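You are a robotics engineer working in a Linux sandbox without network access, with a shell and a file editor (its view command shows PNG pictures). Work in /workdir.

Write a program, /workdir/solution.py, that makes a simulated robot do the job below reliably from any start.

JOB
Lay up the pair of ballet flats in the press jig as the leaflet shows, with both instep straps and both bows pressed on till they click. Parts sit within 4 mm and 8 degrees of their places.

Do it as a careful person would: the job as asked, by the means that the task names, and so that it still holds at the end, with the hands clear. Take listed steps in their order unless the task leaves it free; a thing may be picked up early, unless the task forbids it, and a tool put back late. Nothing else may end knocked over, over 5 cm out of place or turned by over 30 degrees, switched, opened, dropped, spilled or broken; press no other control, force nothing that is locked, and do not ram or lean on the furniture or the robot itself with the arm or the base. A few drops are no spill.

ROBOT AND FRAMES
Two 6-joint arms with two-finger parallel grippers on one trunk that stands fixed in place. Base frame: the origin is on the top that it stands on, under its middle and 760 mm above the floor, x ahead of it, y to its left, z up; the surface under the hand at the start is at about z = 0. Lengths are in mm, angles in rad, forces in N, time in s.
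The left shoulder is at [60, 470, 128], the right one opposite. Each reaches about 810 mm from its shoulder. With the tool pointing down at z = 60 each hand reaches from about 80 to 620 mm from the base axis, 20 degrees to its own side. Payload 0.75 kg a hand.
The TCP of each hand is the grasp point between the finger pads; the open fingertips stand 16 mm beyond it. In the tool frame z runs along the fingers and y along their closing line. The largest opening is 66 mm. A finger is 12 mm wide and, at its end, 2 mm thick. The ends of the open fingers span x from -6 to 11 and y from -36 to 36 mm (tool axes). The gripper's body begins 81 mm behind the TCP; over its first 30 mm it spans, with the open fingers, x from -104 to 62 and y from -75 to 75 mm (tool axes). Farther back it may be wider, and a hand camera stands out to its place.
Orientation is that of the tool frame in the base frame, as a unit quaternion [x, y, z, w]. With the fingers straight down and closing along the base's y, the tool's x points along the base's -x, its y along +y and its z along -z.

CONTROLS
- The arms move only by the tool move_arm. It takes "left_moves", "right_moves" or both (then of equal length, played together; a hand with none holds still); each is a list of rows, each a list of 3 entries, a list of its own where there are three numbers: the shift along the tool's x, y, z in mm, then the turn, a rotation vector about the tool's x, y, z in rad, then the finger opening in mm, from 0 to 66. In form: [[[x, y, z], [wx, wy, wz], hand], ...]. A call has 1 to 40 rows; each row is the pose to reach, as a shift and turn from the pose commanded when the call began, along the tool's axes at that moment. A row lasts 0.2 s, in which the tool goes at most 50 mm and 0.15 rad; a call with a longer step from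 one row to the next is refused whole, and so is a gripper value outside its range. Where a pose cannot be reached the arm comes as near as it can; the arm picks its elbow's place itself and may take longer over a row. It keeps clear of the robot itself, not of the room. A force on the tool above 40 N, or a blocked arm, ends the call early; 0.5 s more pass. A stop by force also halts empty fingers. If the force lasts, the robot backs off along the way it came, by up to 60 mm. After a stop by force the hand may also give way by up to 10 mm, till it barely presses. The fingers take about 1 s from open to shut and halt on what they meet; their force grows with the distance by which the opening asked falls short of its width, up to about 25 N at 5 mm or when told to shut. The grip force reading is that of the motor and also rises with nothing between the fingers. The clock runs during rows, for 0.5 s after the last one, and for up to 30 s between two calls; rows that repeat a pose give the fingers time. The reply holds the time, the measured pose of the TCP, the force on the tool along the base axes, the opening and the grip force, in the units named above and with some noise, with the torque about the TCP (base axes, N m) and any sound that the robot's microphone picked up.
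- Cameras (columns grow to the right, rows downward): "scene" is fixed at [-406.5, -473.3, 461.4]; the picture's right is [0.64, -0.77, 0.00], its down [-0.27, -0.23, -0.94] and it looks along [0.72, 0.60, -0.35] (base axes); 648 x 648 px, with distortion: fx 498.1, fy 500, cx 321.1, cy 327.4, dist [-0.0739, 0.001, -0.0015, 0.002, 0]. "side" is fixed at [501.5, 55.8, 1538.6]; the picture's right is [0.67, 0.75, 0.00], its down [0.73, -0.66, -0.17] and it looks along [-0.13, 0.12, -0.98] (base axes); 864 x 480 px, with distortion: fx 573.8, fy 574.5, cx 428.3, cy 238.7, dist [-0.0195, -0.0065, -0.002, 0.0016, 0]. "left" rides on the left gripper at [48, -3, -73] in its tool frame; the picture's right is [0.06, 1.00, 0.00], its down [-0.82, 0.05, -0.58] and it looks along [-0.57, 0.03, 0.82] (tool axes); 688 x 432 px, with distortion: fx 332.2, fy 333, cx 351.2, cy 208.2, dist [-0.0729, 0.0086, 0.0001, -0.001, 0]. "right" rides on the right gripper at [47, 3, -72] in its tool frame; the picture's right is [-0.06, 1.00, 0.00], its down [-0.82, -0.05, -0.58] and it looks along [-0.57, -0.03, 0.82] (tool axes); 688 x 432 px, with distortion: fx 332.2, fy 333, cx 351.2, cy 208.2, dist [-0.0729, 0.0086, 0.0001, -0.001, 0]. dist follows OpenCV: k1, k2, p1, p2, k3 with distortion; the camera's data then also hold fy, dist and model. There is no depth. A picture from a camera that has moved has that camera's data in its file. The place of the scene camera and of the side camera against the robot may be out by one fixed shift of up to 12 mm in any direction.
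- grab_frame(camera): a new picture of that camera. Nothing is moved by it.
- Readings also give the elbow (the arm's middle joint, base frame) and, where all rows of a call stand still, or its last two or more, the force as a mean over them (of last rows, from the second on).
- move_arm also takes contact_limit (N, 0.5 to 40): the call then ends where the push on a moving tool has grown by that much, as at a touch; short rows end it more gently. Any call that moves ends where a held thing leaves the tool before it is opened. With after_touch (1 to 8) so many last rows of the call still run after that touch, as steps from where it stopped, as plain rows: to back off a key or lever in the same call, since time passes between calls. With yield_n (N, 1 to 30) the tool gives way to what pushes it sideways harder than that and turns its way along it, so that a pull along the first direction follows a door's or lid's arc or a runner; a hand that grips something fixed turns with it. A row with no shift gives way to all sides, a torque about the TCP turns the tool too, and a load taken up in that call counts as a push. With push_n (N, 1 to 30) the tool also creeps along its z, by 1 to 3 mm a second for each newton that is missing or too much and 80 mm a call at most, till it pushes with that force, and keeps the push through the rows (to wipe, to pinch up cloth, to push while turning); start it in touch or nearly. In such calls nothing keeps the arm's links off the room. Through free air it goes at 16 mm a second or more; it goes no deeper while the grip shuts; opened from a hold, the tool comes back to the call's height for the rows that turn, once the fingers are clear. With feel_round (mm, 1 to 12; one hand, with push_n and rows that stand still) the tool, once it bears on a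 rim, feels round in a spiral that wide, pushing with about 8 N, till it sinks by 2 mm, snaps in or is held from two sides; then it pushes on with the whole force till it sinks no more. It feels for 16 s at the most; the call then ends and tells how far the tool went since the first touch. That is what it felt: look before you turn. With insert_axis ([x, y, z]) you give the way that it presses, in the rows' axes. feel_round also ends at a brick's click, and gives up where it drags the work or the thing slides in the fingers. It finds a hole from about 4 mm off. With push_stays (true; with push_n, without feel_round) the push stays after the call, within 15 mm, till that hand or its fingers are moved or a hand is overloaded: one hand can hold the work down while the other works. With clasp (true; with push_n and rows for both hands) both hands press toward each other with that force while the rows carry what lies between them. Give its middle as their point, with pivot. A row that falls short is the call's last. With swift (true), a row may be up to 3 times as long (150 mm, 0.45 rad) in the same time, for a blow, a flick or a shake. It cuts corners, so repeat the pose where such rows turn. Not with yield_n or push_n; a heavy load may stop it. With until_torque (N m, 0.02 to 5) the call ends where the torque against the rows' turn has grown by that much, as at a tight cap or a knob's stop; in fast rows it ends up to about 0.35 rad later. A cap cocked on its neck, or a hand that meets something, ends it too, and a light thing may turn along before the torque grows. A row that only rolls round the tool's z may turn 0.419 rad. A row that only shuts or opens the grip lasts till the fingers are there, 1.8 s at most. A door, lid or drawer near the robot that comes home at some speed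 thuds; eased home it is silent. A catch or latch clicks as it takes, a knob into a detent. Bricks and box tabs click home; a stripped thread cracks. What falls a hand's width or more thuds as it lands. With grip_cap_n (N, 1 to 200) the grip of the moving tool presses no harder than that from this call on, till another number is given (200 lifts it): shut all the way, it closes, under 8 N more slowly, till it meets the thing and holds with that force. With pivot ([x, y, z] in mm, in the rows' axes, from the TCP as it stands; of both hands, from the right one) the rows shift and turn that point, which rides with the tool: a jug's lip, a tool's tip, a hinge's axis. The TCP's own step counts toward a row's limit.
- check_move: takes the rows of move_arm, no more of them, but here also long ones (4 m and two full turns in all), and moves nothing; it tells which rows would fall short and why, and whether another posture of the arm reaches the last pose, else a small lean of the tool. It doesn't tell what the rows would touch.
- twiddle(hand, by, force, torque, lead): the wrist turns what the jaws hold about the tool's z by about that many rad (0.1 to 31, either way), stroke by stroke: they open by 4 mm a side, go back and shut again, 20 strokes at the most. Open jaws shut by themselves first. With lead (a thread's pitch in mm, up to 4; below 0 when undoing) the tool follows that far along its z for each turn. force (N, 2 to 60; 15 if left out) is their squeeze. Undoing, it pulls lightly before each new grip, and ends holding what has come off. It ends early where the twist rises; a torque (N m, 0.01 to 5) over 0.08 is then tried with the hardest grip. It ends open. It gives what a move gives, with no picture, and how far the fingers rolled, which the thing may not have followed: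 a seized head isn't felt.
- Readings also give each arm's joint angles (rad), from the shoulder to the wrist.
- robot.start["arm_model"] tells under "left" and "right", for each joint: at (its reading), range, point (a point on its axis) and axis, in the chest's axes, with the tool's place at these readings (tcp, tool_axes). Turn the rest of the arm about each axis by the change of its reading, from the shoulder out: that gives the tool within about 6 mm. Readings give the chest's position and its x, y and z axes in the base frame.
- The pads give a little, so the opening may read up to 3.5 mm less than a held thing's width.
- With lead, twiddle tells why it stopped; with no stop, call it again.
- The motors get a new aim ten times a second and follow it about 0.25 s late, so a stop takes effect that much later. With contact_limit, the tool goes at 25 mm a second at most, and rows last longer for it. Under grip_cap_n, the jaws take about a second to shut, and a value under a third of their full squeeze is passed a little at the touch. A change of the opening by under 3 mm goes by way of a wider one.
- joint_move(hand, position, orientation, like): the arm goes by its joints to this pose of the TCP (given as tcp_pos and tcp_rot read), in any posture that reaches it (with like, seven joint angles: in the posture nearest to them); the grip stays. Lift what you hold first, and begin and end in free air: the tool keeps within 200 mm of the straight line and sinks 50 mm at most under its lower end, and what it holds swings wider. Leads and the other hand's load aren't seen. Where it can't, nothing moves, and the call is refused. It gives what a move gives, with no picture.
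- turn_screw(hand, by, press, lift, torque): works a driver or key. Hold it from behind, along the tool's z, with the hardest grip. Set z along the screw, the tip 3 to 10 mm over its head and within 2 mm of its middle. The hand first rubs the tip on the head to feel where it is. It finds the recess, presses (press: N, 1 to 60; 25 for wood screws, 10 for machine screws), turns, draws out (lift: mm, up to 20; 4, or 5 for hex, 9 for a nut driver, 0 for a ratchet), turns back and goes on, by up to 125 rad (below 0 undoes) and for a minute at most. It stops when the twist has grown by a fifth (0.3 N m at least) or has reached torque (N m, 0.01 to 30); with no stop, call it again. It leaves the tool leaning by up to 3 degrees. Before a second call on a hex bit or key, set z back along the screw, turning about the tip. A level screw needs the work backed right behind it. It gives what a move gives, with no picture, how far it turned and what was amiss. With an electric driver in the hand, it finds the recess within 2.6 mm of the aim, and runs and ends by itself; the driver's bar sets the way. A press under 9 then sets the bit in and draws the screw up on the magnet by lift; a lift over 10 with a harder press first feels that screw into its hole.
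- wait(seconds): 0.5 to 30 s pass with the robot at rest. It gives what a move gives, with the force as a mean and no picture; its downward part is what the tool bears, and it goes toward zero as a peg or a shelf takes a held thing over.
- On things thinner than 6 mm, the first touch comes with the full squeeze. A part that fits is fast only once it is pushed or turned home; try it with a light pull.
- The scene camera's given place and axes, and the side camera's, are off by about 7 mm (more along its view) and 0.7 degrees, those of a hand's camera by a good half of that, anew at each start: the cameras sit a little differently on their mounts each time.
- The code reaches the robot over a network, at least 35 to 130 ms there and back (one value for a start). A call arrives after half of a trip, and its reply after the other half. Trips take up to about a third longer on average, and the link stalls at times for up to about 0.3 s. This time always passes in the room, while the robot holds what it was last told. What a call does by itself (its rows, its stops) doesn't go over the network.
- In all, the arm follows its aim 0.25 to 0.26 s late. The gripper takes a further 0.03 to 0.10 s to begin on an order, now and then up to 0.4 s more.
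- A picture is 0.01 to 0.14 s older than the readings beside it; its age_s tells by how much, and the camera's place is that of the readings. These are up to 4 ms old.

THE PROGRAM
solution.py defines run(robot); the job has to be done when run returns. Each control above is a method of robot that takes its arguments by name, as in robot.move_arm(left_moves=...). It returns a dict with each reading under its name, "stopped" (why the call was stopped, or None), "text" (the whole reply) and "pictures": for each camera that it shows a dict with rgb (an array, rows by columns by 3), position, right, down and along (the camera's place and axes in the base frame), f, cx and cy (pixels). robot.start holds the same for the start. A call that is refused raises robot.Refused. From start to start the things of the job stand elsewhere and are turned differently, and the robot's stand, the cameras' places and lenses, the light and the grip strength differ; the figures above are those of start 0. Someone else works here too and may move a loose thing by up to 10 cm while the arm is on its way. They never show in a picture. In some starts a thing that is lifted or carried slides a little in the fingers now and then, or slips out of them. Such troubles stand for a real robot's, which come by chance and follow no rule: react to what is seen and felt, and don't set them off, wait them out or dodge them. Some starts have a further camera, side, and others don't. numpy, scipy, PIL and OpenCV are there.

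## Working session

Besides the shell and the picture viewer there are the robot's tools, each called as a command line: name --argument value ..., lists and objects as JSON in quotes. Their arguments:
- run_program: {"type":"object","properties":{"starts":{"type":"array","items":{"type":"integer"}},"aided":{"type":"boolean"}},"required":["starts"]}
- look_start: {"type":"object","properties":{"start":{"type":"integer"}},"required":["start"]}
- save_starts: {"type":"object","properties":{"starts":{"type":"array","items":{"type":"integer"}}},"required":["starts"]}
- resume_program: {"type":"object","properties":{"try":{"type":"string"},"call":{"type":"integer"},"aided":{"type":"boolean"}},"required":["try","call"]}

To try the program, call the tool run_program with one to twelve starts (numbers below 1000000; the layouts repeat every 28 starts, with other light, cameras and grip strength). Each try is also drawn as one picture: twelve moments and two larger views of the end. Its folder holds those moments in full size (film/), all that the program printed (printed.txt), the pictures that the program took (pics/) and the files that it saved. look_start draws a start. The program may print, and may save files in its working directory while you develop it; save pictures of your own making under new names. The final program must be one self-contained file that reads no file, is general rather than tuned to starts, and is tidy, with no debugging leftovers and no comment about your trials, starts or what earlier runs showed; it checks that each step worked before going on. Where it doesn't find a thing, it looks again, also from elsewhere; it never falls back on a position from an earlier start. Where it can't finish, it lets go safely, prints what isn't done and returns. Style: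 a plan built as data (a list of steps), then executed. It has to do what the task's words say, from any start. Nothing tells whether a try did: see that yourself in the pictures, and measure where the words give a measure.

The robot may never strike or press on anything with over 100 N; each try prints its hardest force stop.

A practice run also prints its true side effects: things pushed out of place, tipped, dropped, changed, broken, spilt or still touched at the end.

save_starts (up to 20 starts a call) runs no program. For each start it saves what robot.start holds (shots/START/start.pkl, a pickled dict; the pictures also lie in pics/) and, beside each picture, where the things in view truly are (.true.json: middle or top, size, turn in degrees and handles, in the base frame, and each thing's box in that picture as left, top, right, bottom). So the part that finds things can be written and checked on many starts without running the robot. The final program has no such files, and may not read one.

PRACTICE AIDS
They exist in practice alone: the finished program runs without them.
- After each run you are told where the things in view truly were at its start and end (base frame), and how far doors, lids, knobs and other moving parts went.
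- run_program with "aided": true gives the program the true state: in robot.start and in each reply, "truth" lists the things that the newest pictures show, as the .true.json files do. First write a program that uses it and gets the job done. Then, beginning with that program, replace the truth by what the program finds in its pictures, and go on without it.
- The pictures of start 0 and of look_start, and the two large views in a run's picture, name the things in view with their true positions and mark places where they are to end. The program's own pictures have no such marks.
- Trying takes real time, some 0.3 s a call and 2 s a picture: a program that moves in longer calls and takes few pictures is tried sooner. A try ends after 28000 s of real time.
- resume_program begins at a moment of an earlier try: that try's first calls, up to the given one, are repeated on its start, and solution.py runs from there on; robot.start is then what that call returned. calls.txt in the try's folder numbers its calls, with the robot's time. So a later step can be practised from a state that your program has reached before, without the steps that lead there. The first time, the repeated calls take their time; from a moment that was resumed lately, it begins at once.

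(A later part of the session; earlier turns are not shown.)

```bash
cd /workdir && grep -B3 -A6 "left the tool" runs/01[123]*/log.txt | grep -v "approach off" | sed 's/runs.//; s/.log.txt//' | cut -c1-200 | head -50; grep -n "bow" runs/013_start32/log.txt | tail -22 | cut -c1-220
```

```text
011_start34-     c61 open 58 -> 57.8 moved [-0.2  0.3 -0.6] F2
011_start34-     c62 l lower    tip [455.  175.4   4.8] off [ 0.1 -0.9  0.5] lag [ 3 10 -7  0 12  2] F3 w57.8
011_start34-     c63 open 0 -> 44.7 moved [ 0.2  0.6 -1.8] F2
011_start34:   !! 66 joint_move stopped (left hand): the held thing left the tool; the commanded pose is now the measured one ['stopped (left hand): the held thing left the tool; the commanded pose is
011_start34:heel: a move was stopped (stopped (left hand): the held thing left the tool; the commanded pose is now the measured one)
011_start34-     c67 open 28 -> 28.1 moved [-0.9 -0.6  0.3] F-1
011_start34-     c69 open 66 -> 65.9 moved [ 0.2 -0.3  1.5] F-4
011_start34-   pic23 c72 inspect<pick jig:0.83/282/1/1 upper:0.72/192/20/20 sole:0.96/80/7/7 heel:0.32/151/4/273
011_start34-   pic24 c74 find<lose jig:0.82/262/1/1 sole:0.87/154/0/0 upper:0.63/129/2/2 upper:0.79/112/1/1 tray:0.95/95/1/1
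011_start34-   pic25 c76 find<lose jig:0.89/286/2/2 tray:0.91/38/0/0 sole:0.89/27/0/0 bow:0.79/36/1/1 gel:0.91/16/1/1
011_start34-   pic26 c78 find<lose upper:0.64/208/12/12 jig:0.82/245/2/2 sole:0.90/67/2/2 sole:0.73/117/0/0 upper:0.73/53/0/0
--
011_start37-     c133 open 58 -> 58.0 moved [-0.1  0.2 -0.9] F3
011_start37-     c134 l lower    tip [ 76.3 241.3   7.4] off [ 0.8 -0.3  0.4] lag [ 0 -2 -1  2  6 -9] F4 w58.0
011_start37-     c135 open 0 -> 44.7 moved [ 0.5 -0.2 -0.8] F5
011_start37:   !! 136 joint_move stopped (left hand): the held thing left the tool; the commanded pose is now the measured one ['stopped (left hand): the held thing left the tool; the commanded pose i
011_start37:heel: a move was stopped (stopped (left hand): the held thing left the tool; the commanded pose is now the measured one)
011_start37-     c137 open 10 -> 10.0 moved [-0.2  0.3 -0.6] F2
011_start37-     c139 open 66 -> 66.2 moved [ 0.3 -0.4  1.2] F-3
011_start37-not done heel 1
011_start37-END call 140 real 168 cpu 23
--
012_start32-   pic51 c267 inspect<run tray:0.99/184/0/0 insole:0.79/156/3/3 cushion:0.07/94/0/0 shank:0.98/53/0/0 strap:0.98/65/0/0 gel:0.98/86/0/0
012_start32-   pic52 c271 run<<module> tray:0.97/176/0/0 insole:0.77/160/1/1 cushion:0.06/113/0/0 gel:0.95/116/1/1 shank:0.96/60/0/0
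012_start32-GRIP gel 3 tip before 3.7 after 3.4 w 21.9 dw -1.2
012_start32:   !! 280 joint_move stopped (left hand): the held thing left the tool; the commanded pose is now the measured one ['stopped (left hand): the held thing left the tool; the commanded pose i
012_start32:a move was stopped (stopped (left hand): the held thing left the tool; the commanded pose is now the measured one)
012_start32-   pic53 c285 inspect<run jig:0.76/263/2/2 sole:0.77/88/1/1 upper:0.71/161/2/2 heel:0.86/150/2/2
012_start32-   pic54 c289 run<<module> jig:0.79/248/5/5 heel:0.85/215/2/2 upper:0.55/81/1/1
012_start32-     c293 l lower    tip [325.3 151.6   4.7] off [ 0.1 -0.3  0.8] lag [ 0  2  2  7  0 -2] F3 w66.0
012_start32-     c294 l lower    tip [325.8 151.3  -1.4] off [ 0.6 -0.6  0.6] lag [-1  4  0  7  1 -3] F7 w66.0
012_start32-     c295 l lower    tip [325.8 151.3  -1.3] off [ 0.6 -0.6  3.7] lag [ 0 -3 -1  5  6 -1] F16 w66.0
012_start32-touch [325.08 149.46  -0.74]
--
012_start35-GRIP gel 3 tip before 3.6 after 3.2 w 21.7 dw -1.4
012_start35-   in hand [-0.3  0.1 -0.2 -3.5 -1.   0.5] w 21.7
012_start35-   pic53 c281 run<<module> tray:0.92/167/2/2 insole:0.77/151/1/1 cushion:0.09/108/0/0 shank:0.98/59/0/0 gel*:0.98/89/1/1
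012_start35:   !! 283 joint_move stopped (left hand): the held thing left the tool; the commanded pose is now the measured one ['stopped (left hand): the held thing left the tool; the commanded pose i
012_start35:a move was stopped (stopped (left hand): the held thing left the tool; the commanded pose is now the measured one)
012_start35-   pic54 c288 inspect<run tray:0.92/141/8/8 insole:0.87/240/1/1 cushion:0.22/64/0/0 shank:0.92/30/0/0 heel:0.84/160/3/3
012_start35-   pic55 c292 run<<module> heel:0.81/227/3/3 insole:0.93/169/1/1 tray:0.99/99/3/3 cushion:0.45/43/3/3 shank:0.75/17/0/0
012_start35-     c296 l lower    tip [415.2 268.1   4.7] off [0.6 0.4 0.7] lag [-1  2  2  6  1 -3] F3 w65.7
012_start35-     c297 l lower    tip [415.7 269.1  -0.3] off [1.1 1.3 1.7] lag [-1  2 -1  1  7  1] F9 w65.7
012_start35-     c298 l lower    tip [415.7 269.1  -0.4] off [1.1 1.3 4.6] lag [-1 -4 -4  1 16  1] F15 w65.7
012_start35-touch [413.53 268.89  -0.69]
--
012_start35-   pic69 c391 inspect<run tray:0.96/69/1/1 insole:0.97/61/1/1 gel:0.97/65/0/0 bow:0.69/70/1/1 shank:0.83/64/0/0 cushion:0.98/118/1/1
012_start35-   pic70 c395 run<<module> tray:0.93/44/0/0 cushion:0.93/163/4/4 insole:0.93/52/5/5 gel:0.99/77/1/1 bow:0.72/84/1/1
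012_start35-GRIP cushion 1 tip before 2.3 after 0.8 w 32.7 dw -0.9
012_start35:   !! 402 joint_move stopped (right hand): the held thing left the tool; the commanded pose is now the measured one ['stopped (right hand): the held thing left the tool; the commanded pose
502:   pic241 c944 find<lose bow:0.74/45/1/1
508:   pic247 c956 find<lose tray:0.94/123/1/1 bow:0.70/45/0/0
515:STEP bow 1 call 963 real 1044 cpu 59
516:   pic250 c966 inspect<pick tray:0.72/137/2/2 jig:0.94/27/0/0 sole:0.95/29/3/3 insole:0.00/0/0/0 upper:0.70/83/7/7 bow:0.61/136/2/2
518:   pic251 c970 pick<lay tray:0.76/143/1/1 jig:0.92/26/1/1 insole:0.00/0/0/0 sole:0.90/30/1/1 strap:0.37/83/4/4 bow:0.58/153/1/1
524:   pic252 c982 look_with_load<put upper:0.73/109/4/4 sole:0.64/35/1/1 insole:0.00/0/0/0 upper:0.74/148/4/4 sole:0.70/39/2/2 bow*:0.65/128/2/23
526:   pic253 c986 look_with_load<put insole:0.00/0/0/0 upper:0.71/99/2/2 sole:0.83/34/1/1 sole:0.59/38/1/1 insole:0.00/0/0/0 bow*:0.63/129/1/1
532:   pic254 c1000 put<lay insole:0.00/0/0/0 upper:0.69/113/2/2 sole:0.73/38/1/1 insole:0.00/0/0/0 sole:0.67/40/3/3 bow*:0.54/110/34/34
534:   pic255 c1005 look_with_load<put upper:0.72/106/1/1 sole:0.91/38/0/0 insole:0.00/0/0/0 insole:0.00/0/0/0 sole:0.62/41/2/2 bow*:0.67/129/3/58
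540:   pic256 c1019 put<lay upper:0.73/109/0/0 insole:0.00/0/0/0 sole:0.72/30/1/1 sole:0.64/42/2/2 insole:0.00/0/0/0 bow*:0.69/124/0/0
551:laid bow 1 False (np.float64(4.477378847056041), np.float64(0.16583652201731777)) [-3.25 -3.05 -0.03 -0.01  0.01  0.  ]
552:   pic257 c1031 inspect<lay sole:0.10/44/0/0 upper:0.19/115/0/0 insole:0.00/0/0/0 upper:0.64/115/1/1 sole:0.72/37/1/1 bow:0.13/131/10/95
553:   TRUE bow [476.0, -19.0, 5.0] yaw -4.0 tilt 180 [0.0, 10.0] est [371.   57.2  58.6] 179.8 1.8
554:STEP bow -1 call 1031 real 1117 cpu 62
555:   pic258 c1034 inspect<pick bow:0.70/105/1/3
557:   pic259 c1038 pick<lay bow:0.60/138/2/2
561:   pic260 c1044 look_with_load<put upper:0.50/143/1/1 sole:0.55/42/1/1 insole:0.00/0/0/0 upper:0.59/176/19/19 sole:0.64/43/2/2 bow*:0.60/113/6/6
563:   pic261 c1048 look_with_load<put insole:0.00/0/0/0 upper:0.70/124/2/2 sole:0.53/49/3/3 sole:0.60/48/14/14 insole:0.00/0/0/0 bow*:0.55/115/1/1
566:   pic262 c1053 put<lay upper:0.68/136/0/0 insole:0.00/0/0/0 sole:0.80/53/3/3 sole:0.63/47/11/11 insole:0.00/0/0/0 bow*:0.56/106/2/2
578:laid bow -1 True (np.float64(1.205562775070149), np.float64(0.5865338966965206)) [0.88 0.74 0.4  0.01 0.   0.  ]
579:   pic263 c1065 inspect<lay sole:0.57/62/13/13 upper:0.65/143/8/8 insole:0.00/0/0/0 upper:0.53/123/17/17 sole:0.50/41/1/1 bow:0.71/112/2/2
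580:   TRUE bow [476.0, -19.0, 5.0] yaw -4.0 tilt 180 [0.0, 10.0] est [368.3 -47.   59.1] -179.9 0.9
```

```bash
cd /workdir; ls; wc -l src/*; cat src/a_geom.py src/b_colours.py src/c_mesh.py
```

```text
_all.py
a.txt
a1.txt
a2.txt
an1.py
an2.py
ba
ba.py
ba_out.pkl
bench.py
bv.py
cal.py
cal2.py
cal27.pkl
cal3.py
collect.py
devlib.py
devwrap.py
dv.py
e.py
ed.py
exp1.py
exp2.py
exp_common.py
f1.py
f2.py
fing.py
fit1.pkl
fit2.pkl
fitdev.py
kin0.py
lagd.py
lg.sh
lib.py
mk.py
old
ortho.py
ov.py
p.prof
parts_new.py
parts_t.py
pics
plot.py
pm.py
raw.py
rect.py
rp.py
runs
sheet.py
shots
sm.py
solution.py
src
start0
stats.pkl
t.py
t1.py
t2.py
t3.py
t4.py
t5.py
t6.py
t7.py
t8.py
t9.py
v
x1.py
   83 src/a_geom.py
   29 src/b_colours.py
   96 src/c_mesh.py
  122 src/c_parts.py
   63 src/d_kinematics.py
  275 src/e_picture.py
  156 src/f_world.py
  109 src/g_sight.py
  233 src/h_finding.py
   78 src/i_room.py
  178 src/j_arm.py
  147 src/k_grips.py
  298 src/l_worker.py
   28 src/z_plan.py
 1895 total
import collections
import contextlib
import functools
import re

import cv2
import numpy as np
from scipy.interpolate import CubicSpline
from scipy.ndimage import gaussian_filter1d, maximum_filter1d
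from scipy.spatial import Delaunay
from scipy.spatial.transform import Rotation


# ---------------------------------------------------------------- poses (4 x 4, mm)

def pose(position=(0, 0, 0), rotation=None):
    T = np.eye(4)
    T[:3, 3] = position
    if rotation is not None:
        T[:3, :3] = rotation
    return T


def rot_y(a):
    c, s = np.cos(a), np.sin(a)
    return np.array([[c, 0, s], [0, 1, 0], [-s, 0, c]])


def rot_z(a):
    c, s = np.cos(a), np.sin(a)
    return np.array([[c, -s, 0], [s, c, 0], [0, 0, 1]])


def flat(x, y, z=0.0, yaw=0.0):
    return pose((x, y, z), rot_z(yaw))


def inv(T):
    return pose(-T[:3, :3].T @ T[:3, 3], T[:3, :3].T)


def carry(T, points):
    return np.asarray(points, float) @ T[:3, :3].T + T[:3, 3]


def step_pose(step):
    """The pose that a shift and a rotation vector stand for."""
    return pose(step[:3], cv2.Rodrigues(np.array(step[3:6], float))[0])


def pose_step(T):
    return np.r_[T[:3, 3], Rotation.from_matrix(T[:3, :3]).as_rotvec()]


def skew(v):
    return np.array([[0, -v[2], v[1]], [v[2], 0, -v[0]], [-v[1], v[0], 0]])


def adjoint(T):
    """Rewrites a small step in the frame T as a step in T's parent frame."""
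    R = T[:3, :3]
    return np.block([[R, skew(T[:3, 3]) @ R], [np.zeros((3, 3)), R]])


def heading(T):
    return np.arctan2(T[1, 0], T[0, 0])


def lean(T):
    return np.arccos(np.clip(T[2, 2], -1, 1))


def gap(A, B):
    """How far apart two poses lie in plan."""
    return np.linalg.norm(A[:2, 3] - B[:2, 3])


def wrap(a):
    return (a + np.pi) % (2 * np.pi) - np.pi


def unit(v):
    return v / np.maximum(np.linalg.norm(v, axis=-1, keepdims=True), 1e-9)


# ---------------------------------------------------------------- materials

# Red and blue against green with their spread, and the brightness against the bench with its spread; all logarithms.
MATERIALS = {
    "bench": (0.00, 0.00, 0.10, 0.00, 0.40),
    "plate": (-0.01, 0.05, 0.10, -0.20, 0.30),
    "rubber": (-0.06, 0.08, 0.10, -0.60, 0.20),
    "finger": (0.02, 0.04, 0.12, -1.60, 0.40),
    "paper": (0.03, 0.01, 0.10, 0.15, 0.30),
    "print": (0.02, 0.02, 0.14, -0.30, 0.30),
    "heel": (0.38, -0.27, 0.11, -0.90, 0.35),
    "sole": (0.20, -0.31, 0.09, -0.20, 0.40),
    "pocket": (0.21, -0.32, 0.11, -0.55, 0.40),
    "wood": (0.22, -0.30, 0.09, -0.30, 0.40),
    "steel": (-0.03, 0.05, 0.13, -0.50, 0.25),
    "cushion": (-0.45, -0.22, 0.12, -0.25, 0.40),
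    "insole": (0.075, -0.10, 0.07, 0.12, 0.30),
    "window": (0.22, -0.29, 0.16, -0.50, 0.40),
    "gel": (-0.73, 0.41, 0.18, -0.30, 0.40),
    "pink": (0.74, 0.20, 0.16, -0.55, 0.55),
    "lining": (0.21, -0.12, 0.16, -0.80, 0.40),
    "piping": (0.16, 0.03, 0.14, 0.15, 0.30),
    "gold": (0.26, -0.80, 0.22, -0.65, 0.60),
    "ribbon": (0.02, 0.01, 0.08, 0.15, 0.15),
}
MATERIAL_NUMBER = {name: number for number, name in enumerate(MATERIALS)}
MATERIAL_TABLE = np.array(list(MATERIALS.values()))


# ---------------------------------------------------------------- meshes

class Mesh:
    """Triangles of one material (and another on their backs), with the edges between them."""

    def __init__(self, points, faces, material, back=None, marks=True):
        self.points, self.faces = np.asarray(points, float), np.asarray(faces)
        self.material, self.back, self.marks = material, back or material, marks
        shared = {}
        for index, (a, b, c) in enumerate(self.faces):
            for i, j, third in ((a, b, c), (b, c, a), (c, a, b)):
                shared.setdefault((min(i, j), max(i, j)), []).append((index, third))
        self.edges = np.array(list(shared))
        self.edge_faces = np.array([[s[0][0], s[-1][0]] for s in shared.values()])
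        self.edge_third = np.array([s[0][1] for s in shared.values()])


def ring(outline, z):
    return np.c_[outline, np.broadcast_to(z, len(outline))]


def loft(rings, material, caps=(True, True), closed=True, **options):
    """The surface through a row of rings that run anticlockwise, from the bottom up."""
    n, points, faces = len(rings[0]), list(np.vstack(rings)), []
    for k in range(len(rings) - 1):
        for i in range(n if closed else n - 1):
            a, b = k * n + i, k * n + (i + 1) % n
            faces += [(a, b, b + n), (a, b + n, a + n)]
    for wanted, k, order in zip(caps, (0, len(rings) - 1), (-1, 1)):
        if wanted:
            points.append(rings[k].mean(0))
            faces += [(k * n + i, k * n + (i + 1) % n, len(points) - 1)[::order] for i in range(n)]
    return Mesh(points, faces, material, **options)


def grown(outline, by):
    along = unit(unit(np.roll(outline, -1, 0) - outline) + unit(outline - np.roll(outline, 1, 0)))
    return outline + by * np.c_[along[:, 1], -along[:, 0]]


def outset(outline, steps):
    """Rings that follow an outline, each by so much farther out and at its height."""
    return [ring(grown(outline, by), z) for by, z in steps]


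def slab(outline, bottom, top, material, bevel=0.0, **options):
    return loft(outset(outline, [(0, bottom), (0, top - bevel)] + [(-bevel, top)] * bool(bevel)), material, **options)


def patch(outline, z, material):
    """A flat patch that stands for the shaded mouth of a pocket or hole."""
    return loft([ring(outline, z + 0.05)], material, caps=(False, True))


def pierced(outline, z, holes, material):
    """A flat face with holes in it."""
    holes = [np.linspace(hole, np.roll(hole, -1, 0), 3, endpoint=False, axis=1).reshape(-1, 2) for hole in holes]
    points = np.vstack([outline] + holes)
    faces = Delaunay(points).simplices
    within = [[cv2.pointPolygonTest(np.float32(shape), centre, False) > 0 for centre in points[faces].mean(1).tolist()]
              for shape in [outline] + holes]
    return Mesh(ring(points, z), faces[np.sum(within, 0) == 1], material, marks=False)


def rounded(length, width, radius, x=0.0, y=0.0, steps=3):
    corners = []
    for k, (sx, sy) in enumerate(((1, 1), (-1, 1), (-1, -1), (1, -1))):
        a = (k + np.linspace(0, 1, steps)) * np.pi / 2
        corners.append(np.c_[x + sx * (length / 2 - radius) + radius * np.cos(a),
                             y + sy * (width / 2 - radius) + radius * np.sin(a)])
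    return np.vstack(corners)


def circle(radius, x=0.0, y=0.0, steps=12):
    a = np.arange(steps) * 2 * np.pi / steps
    return np.c_[x + radius * np.cos(a), y + radius * np.sin(a)]


def d_shape(length, width, radius, x=0.0, y=0.0):
    """A heel's outline: square in front, half round behind."""
    a = np.linspace(np.pi / 2, 3 * np.pi / 2, 17)
    back = np.c_[x - length / 2 + width / 2 * (1 + np.cos(a)), y + width / 2 * np.sin(a)]
    box = rounded(length, width, radius, x, y, 4)
    return np.vstack([box[:4], back, box[-4:]])


def smooth(knots, between=3):
    knots = np.asarray(knots, float)
    curve = CubicSpline(np.arange(len(knots) + 1), np.vstack([knots, knots[:1]]), bc_type="periodic")
    return curve(np.arange(len(knots) * between) / between)


def mirrored(mesh):
    return Mesh(mesh.points * [1, -1, 1], mesh.faces[:, ::-1], mesh.material, mesh.back, mesh.marks)
```

```bash
cd /workdir; cat src/c_parts.py src/d_kinematics.py
```

```text
# ---------------------------------------------------------------- the things of the job
# Each in its own frame: x towards the toe, y to the left, z up from its underside; handed ones for the left foot.

LAST = [(94.7, -7.4), (93.5, 2.5), (85.0, 14.1), (70.7, 23.3), (55.4, 28.7), (38.3, 31.3), (19.8, 29.9), (-5.5, 25.5),
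        (-39.5, 22.9), (-69.2, 22.2), (-88.4, 15.9), (-94.9, 0.0), (-88.4, -15.8), (-68.7, -21.8), (-39.7, -20.4),
        (-15.9, -19.8), (5.8, -23.4), (25.6, -29.1), (45.3, -32.1), (63.5, -29.7), (79.1, -24.6), (90.7, -16.1)]
UPPER_BULGE = [(94.4, -7.4, 21.0), (92.4, 2.0, 21.9), (83.6, 12.5, 23.4), (69.4, 20.7, 24.7), (54.6, 25.6, 25.8),
               (38.0, 28.7, 26.3), (20.1, 27.4, 25.4), (-4.9, 23.3, 24.1), (-39.9, 21.4, 24.5), (-69.8, 21.6, 26.7),
               (-86.2, 17.4, 28.2), (-95.4, 0.0, 28.5), (-86.4, -17.3, 28.0), (-69.9, -21.5, 26.0), (-40.0, -20.2, 23.3),
               (-14.9, -20.1, 22.3), (5.2, -23.7, 22.6), (25.2, -29.0, 23.1), (46.1, -31.7, 23.0), (63.4, -29.2, 22.5),
               (79.1, -24.3, 21.7), (90.7, -15.9, 20.9)]
TOPLINE = [(38.6, -1.0, 28.6), (37.7, 3.9, 28.5), (34.2, 10.0, 28.0), (27.9, 14.9, 27.4), (20.2, 17.7, 27.2),
           (10.0, 19.6, 27.6), (-4.0, 20.0, 28.9), (-19.9, 19.3, 30.8), (-44.8, 18.9, 34.6), (-70.7, 18.8, 40.0),
           (-86.7, 15.3, 43.0), (-95.0, -0.2, 44.0), (-86.6, -15.1, 43.2), (-70.9, -19.1, 39.5), (-45.2, -18.2, 34.2),
           (-25.2, -17.1, 31.2), (-8.1, -17.8, 29.5), (5.8, -18.7, 29.5), (17.8, -18.8, 28.8), (27.6, -16.3, 28.7),
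           (34.0, -11.8, 28.5), (37.9, -5.8, 28.5)]
LEAFLET_LEAN = 0.53
LEAFLET_SHOES = [(-128, 48), (-108, 78), (-118, 68), (-94, 37), (-74, 68), (-84, 57), (85, 73), (116, 73), (44, 160), (69, 152)]
INSOLE_ON_TRAY = np.array([-5.0, -37.0])
NEST = np.array([-3.4, 52.0])
PLATE_TOP, RIM_TOP, PAD_TOP, TRAY_TOP, PEDESTAL_TOP = 9.9, 14.7, 17.2, 5.1, 15.0
POCKET_FLOOR, SOLE_FLOOR, SOLE_TOP, INSOLE_TOP, LEDGE_TOP, STUD_TOP = 3.0, 6.4, 13.3, 2.4, 18.7, 31.5
HEEL_X, SHANK_X, CUSHION_X, GEL_X = -73.4, -18.9, 41.2, -67.5
LEDGES, STUD = (-11.9, 1.6), (51.1, -2.3)


def jig_meshes():
    meshes = [slab(rounded(226.5, 198.0, 1, -1.9, steps=2), 0, PLATE_TOP, "plate", 0.4)]
    for y in (NEST[1], -NEST[1]):
        inner = d_shape(51.6, 47.8, 4.1, HEEL_X, y)
        rim = outset(inner, ((4.3, PLATE_TOP), (4.2, RIM_TOP), (1.3, RIM_TOP), (0, PLATE_TOP)))
        meshes += [slab(rounded(123.6, 55.1, 1.5, 25.4, y, 2), PLATE_TOP, PAD_TOP, "rubber", 0.4),
                   loft(rim, "rubber", caps=(False, False))]
    return meshes


def sole_meshes():
    last, inside = smooth(LAST), 0.3
    wall = outset(last, ((3.3, 0), (3.3, 2), (3.6, SOLE_TOP - 1), (2.9, SOLE_TOP), (2.4, SOLE_TOP), (inside, SOLE_FLOOR)))
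    pockets = [circle(3.7, -78.9, steps=8), circle(3.7, -60.9, steps=8), rounded(55.9, 13.5, 1.4, SHANK_X, -0.2, 2),
               rounded(44.1, 36.0, 3.7, CUSHION_X, -0.4)]
    return [loft(wall, "sole", caps=(True, False)), pierced(grown(last, inside), SOLE_FLOOR, pockets, "sole")] + [
        loft(outset(outline, ((-0.2, POCKET_FLOOR), (0, SOLE_FLOOR))), "pocket", caps=(True, False)) for outline in pockets]


def insole_meshes():
    return [slab(smooth(LAST), 0, INSOLE_TOP, "insole"), patch(rounded(30.8, 24.8, 4.4, GEL_X), INSOLE_TOP, "window")]


def upper_meshes():
    last, bulge, top = smooth(LAST), smooth(UPPER_BULGE), smooth(TOPLINE)
    foot, hem = outset(last, ((-0.2, 0), (-2.0, 0)))
    skin = [(1 - s) ** 2 * foot + 2 * s * (1 - s) * bulge + s * s * top for s in np.linspace(0, 1, 6)]
    tube = [(0.9 * np.cos(a), top[:, 2] + 1.5 * np.sin(a)) for a in np.linspace(-0.5, 1.5, 7) * np.pi]
    pin = outset(circle(2.0, *STUD), ((0, STUD_TOP), (0, STUD_TOP + 2.1), (-1, STUD_TOP + 3.2)))
    return [loft(skin, "pink", caps=(False, False), back="lining"), loft([hem, foot], "lining", caps=(False, False)),
            loft(outset(top[:, :2], tube), "piping", caps=(False, False)), loft(pin, "gold"),
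            slab(circle(5.4, *STUD, 16), 28.9, STUD_TOP, "gold", 0.4)] + [
        slab(rounded(13.5, 7, 0.5, LEDGES[0], LEDGES[1] + y * 24.9, 2), 15.6, LEDGE_TOP, "gold", 0.2) for y in (1, -1)]


def strap_meshes():
    half = np.array([(27.2, 0), (27.3, 5.0), (27.4, 10.4), (26.8, 14.6), (24.9, 18.9), (21.8, 22.5), (17.3, 25.6), (12.1, 27.9),
                     (6.1, 29.2)])
    outer = np.vstack([half, [(0, 29.7)], half[::-1] * [-1, 1]])
    inner = outer + 2.5 * unit(np.gradient(outer, axis=0))[:, ::-1] * [-1, 1]
    x = 5.9
    cuts = np.array([[[x, *i], [x, *o], [-x, *o], [-x, *i]] for o, i in zip(outer, inner)])
    return [loft(cuts, "pink", closed=False), loft(cuts[:, [3, 0]], "insole", (False, False), closed=False, marks=False)]


def bow_meshes():
    half = np.array([(3.0, 5.1), (8.8, 15.1), (7.8, 17.8)])
    plan = np.vstack([half, [(0, 18.8)], half[::-1] * [-1, 1]])
    wing = loft(outset(plan, ((-1.1, 0), (0, 1.3), (0, 7.0), (-1.9, 9.2))), "ribbon")
    knot = outset(circle(5.3, steps=16), ((-0.5, 0), (0, 1), (0, 7.6), (-1.0, 8.9), (-1.9, 9.8)))
    return [wing, mirrored(wing), loft(knot, "gold")]


def on_leaflet(points):
    """Points of the sheet, given to the right of its middle and up from its foot, in the easel's frame."""
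    right, up = np.asarray(points, float).T
    return np.c_[up * np.sin(LEAFLET_LEAN), -right, up * np.cos(LEAFLET_LEAN)]


def leaflet_meshes():
    def sheet(corners, material, forward):
        return Mesh(on_leaflet(corners) - [forward, 0, 0], [(0, 1, 2), (0, 2, 3)], material)

    return [sheet([(-210, 6), (210, 6), (210, 303), (-210, 303)], "paper", 0),
            sheet([(70.5, 18), (130.5, 18), (130.5, 86), (70.5, 86)], "print", 0.1),
            sheet([(-150, 41), (-87, 19), (-52, 73), (-115, 93)], "print", 0.1)]


BUILDERS = {
    "jig": jig_meshes,
    "leaflet": leaflet_meshes,
    "tray": lambda: [slab(rounded(189.6, 134.6, 0.5, steps=2), 0, TRAY_TOP, "wood")],
    "heel": lambda: [slab(d_shape(49.9, 46.0, 3.3), 0, 7.4, "heel", 0.3)],
    "sole": sole_meshes,
    "shank": lambda: [slab(rounded(54.0, 11.4, 0.5, steps=2), 0, 1.2, "steel")],
    "cushion": lambda: [slab(rounded(41.5, 33.7, 3.6, steps=4), 0, 3.8, "cushion", 0.6)],
    "insole": insole_meshes,
    "gel": lambda: [slab(rounded(29.0, 23.1, 5.0, steps=4), 0, 5.6, "gel", 0.8)],
    "upper": upper_meshes,
    "strap": strap_meshes,
    "bow": bow_meshes,
}
HANDED = ("sole", "insole", "upper")
SAME_TURNED_ROUND = ("tray", "shank", "cushion", "gel", "strap", "bow")


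@functools.lru_cache(None)
def meshes_of(kind, side=1):
    return BUILDERS[kind]() if side > 0 else [mirrored(mesh) for mesh in meshes_of(kind)]


@functools.lru_cache(None)
def points_of(kind, side=1):
    return np.vstack([mesh.points for mesh in meshes_of(kind, side)])


# ---------------------------------------------------------------- the arms' geometry

HANDS = ("left", "right")
SIDE = {"left": 1, "right": -1}
UPPER_ARM = np.array([59.55, 0.0, 300.0])
FOREARM, WRIST_TO_TCP = 300.0, 199.75
JOINT_LOW = np.array([-3.0, -1.75, 0.42, -2.9, 0.3, -2.98])
JOINT_HIGH = np.array([3.0, 1.17, 3.0, 2.9, 2.17, 2.98])
TOOL_DOWN = np.diag([-1.0, 1.0, -1.0])


def shoulder(hand):
    return np.array([60.0, 470.0 * SIDE[hand], 128.0])


def linkage(hand, q):
    """The tool's pose, and a point on each joint's axis with that axis."""
    sign = -SIDE[hand]
    waist = rot_z(sign * q[0])
    upper = waist @ rot_y(q[1])
    fore = upper @ rot_y(q[2])
    rolled = fore @ rot_z(sign * q[3])
    bent = rolled @ rot_y(q[4])
    base = shoulder(hand)
    elbow = base + upper @ UPPER_ARM
    wrist = elbow + fore[:, 2] * FOREARM
    axes = np.array([sign * waist[:, 2], waist[:, 1], waist[:, 1], sign * fore[:, 2], rolled[:, 1], sign * bent[:, 2]])
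    tool = pose(wrist + bent[:, 2] * WRIST_TO_TCP, bent @ rot_z(sign * q[5]))
    return tool, np.array([base, base, elbow, wrist, wrist, wrist]), axes


def forward(hand, q):
    return linkage(hand, q)[0]


def jacobian(hand, q):
    """The tool's step, in its own frame, for a turn of each joint."""
    tool, points, axes = linkage(hand, q)
    R = tool[:3, :3]
    return np.vstack([(np.cross(axes, tool[:3, 3] - points) @ R).T, (axes @ R).T])


def inverse(hand, T):
    """The joint angles, elbow up, for a pose of the tool; None where it lies too far."""
    sign = -SIDE[hand]
    wrist = T[:3, 3] - T[:3, 2] * WRIST_TO_TCP - shoulder(hand)
    bearing, out = np.arctan2(wrist[1], wrist[0]), np.hypot(wrist[0], wrist[1])
    length, crank = np.linalg.norm(UPPER_ARM), np.arctan2(UPPER_ARM[0], UPPER_ARM[2])
    cosine = (wrist @ wrist - length ** 2 - FOREARM ** 2) / (2 * length * FOREARM)
    if abs(cosine) > 1:
        return None
    bend = np.arccos(cosine)
    lift = np.arctan2(out, wrist[2]) - np.arctan2(FOREARM * np.sin(bend), length + FOREARM * cosine) - crank
    M = (rot_z(bearing) @ rot_y(lift + bend + crank)).T @ T[:3, :3]
    return np.array([sign * bearing, lift, bend + crank, sign * np.arctan2(M[1, 2], M[0, 2]),
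                     np.arccos(np.clip(M[2, 2], -1, 1)), sign * np.arctan2(M[2, 1], -M[2, 0])])


def joint_room(q):
    """The least angle by which the joints stay inside their ranges."""
    return -1.0 if q is None else min((q - JOINT_LOW).min(), (JOINT_HIGH - q).min())
```

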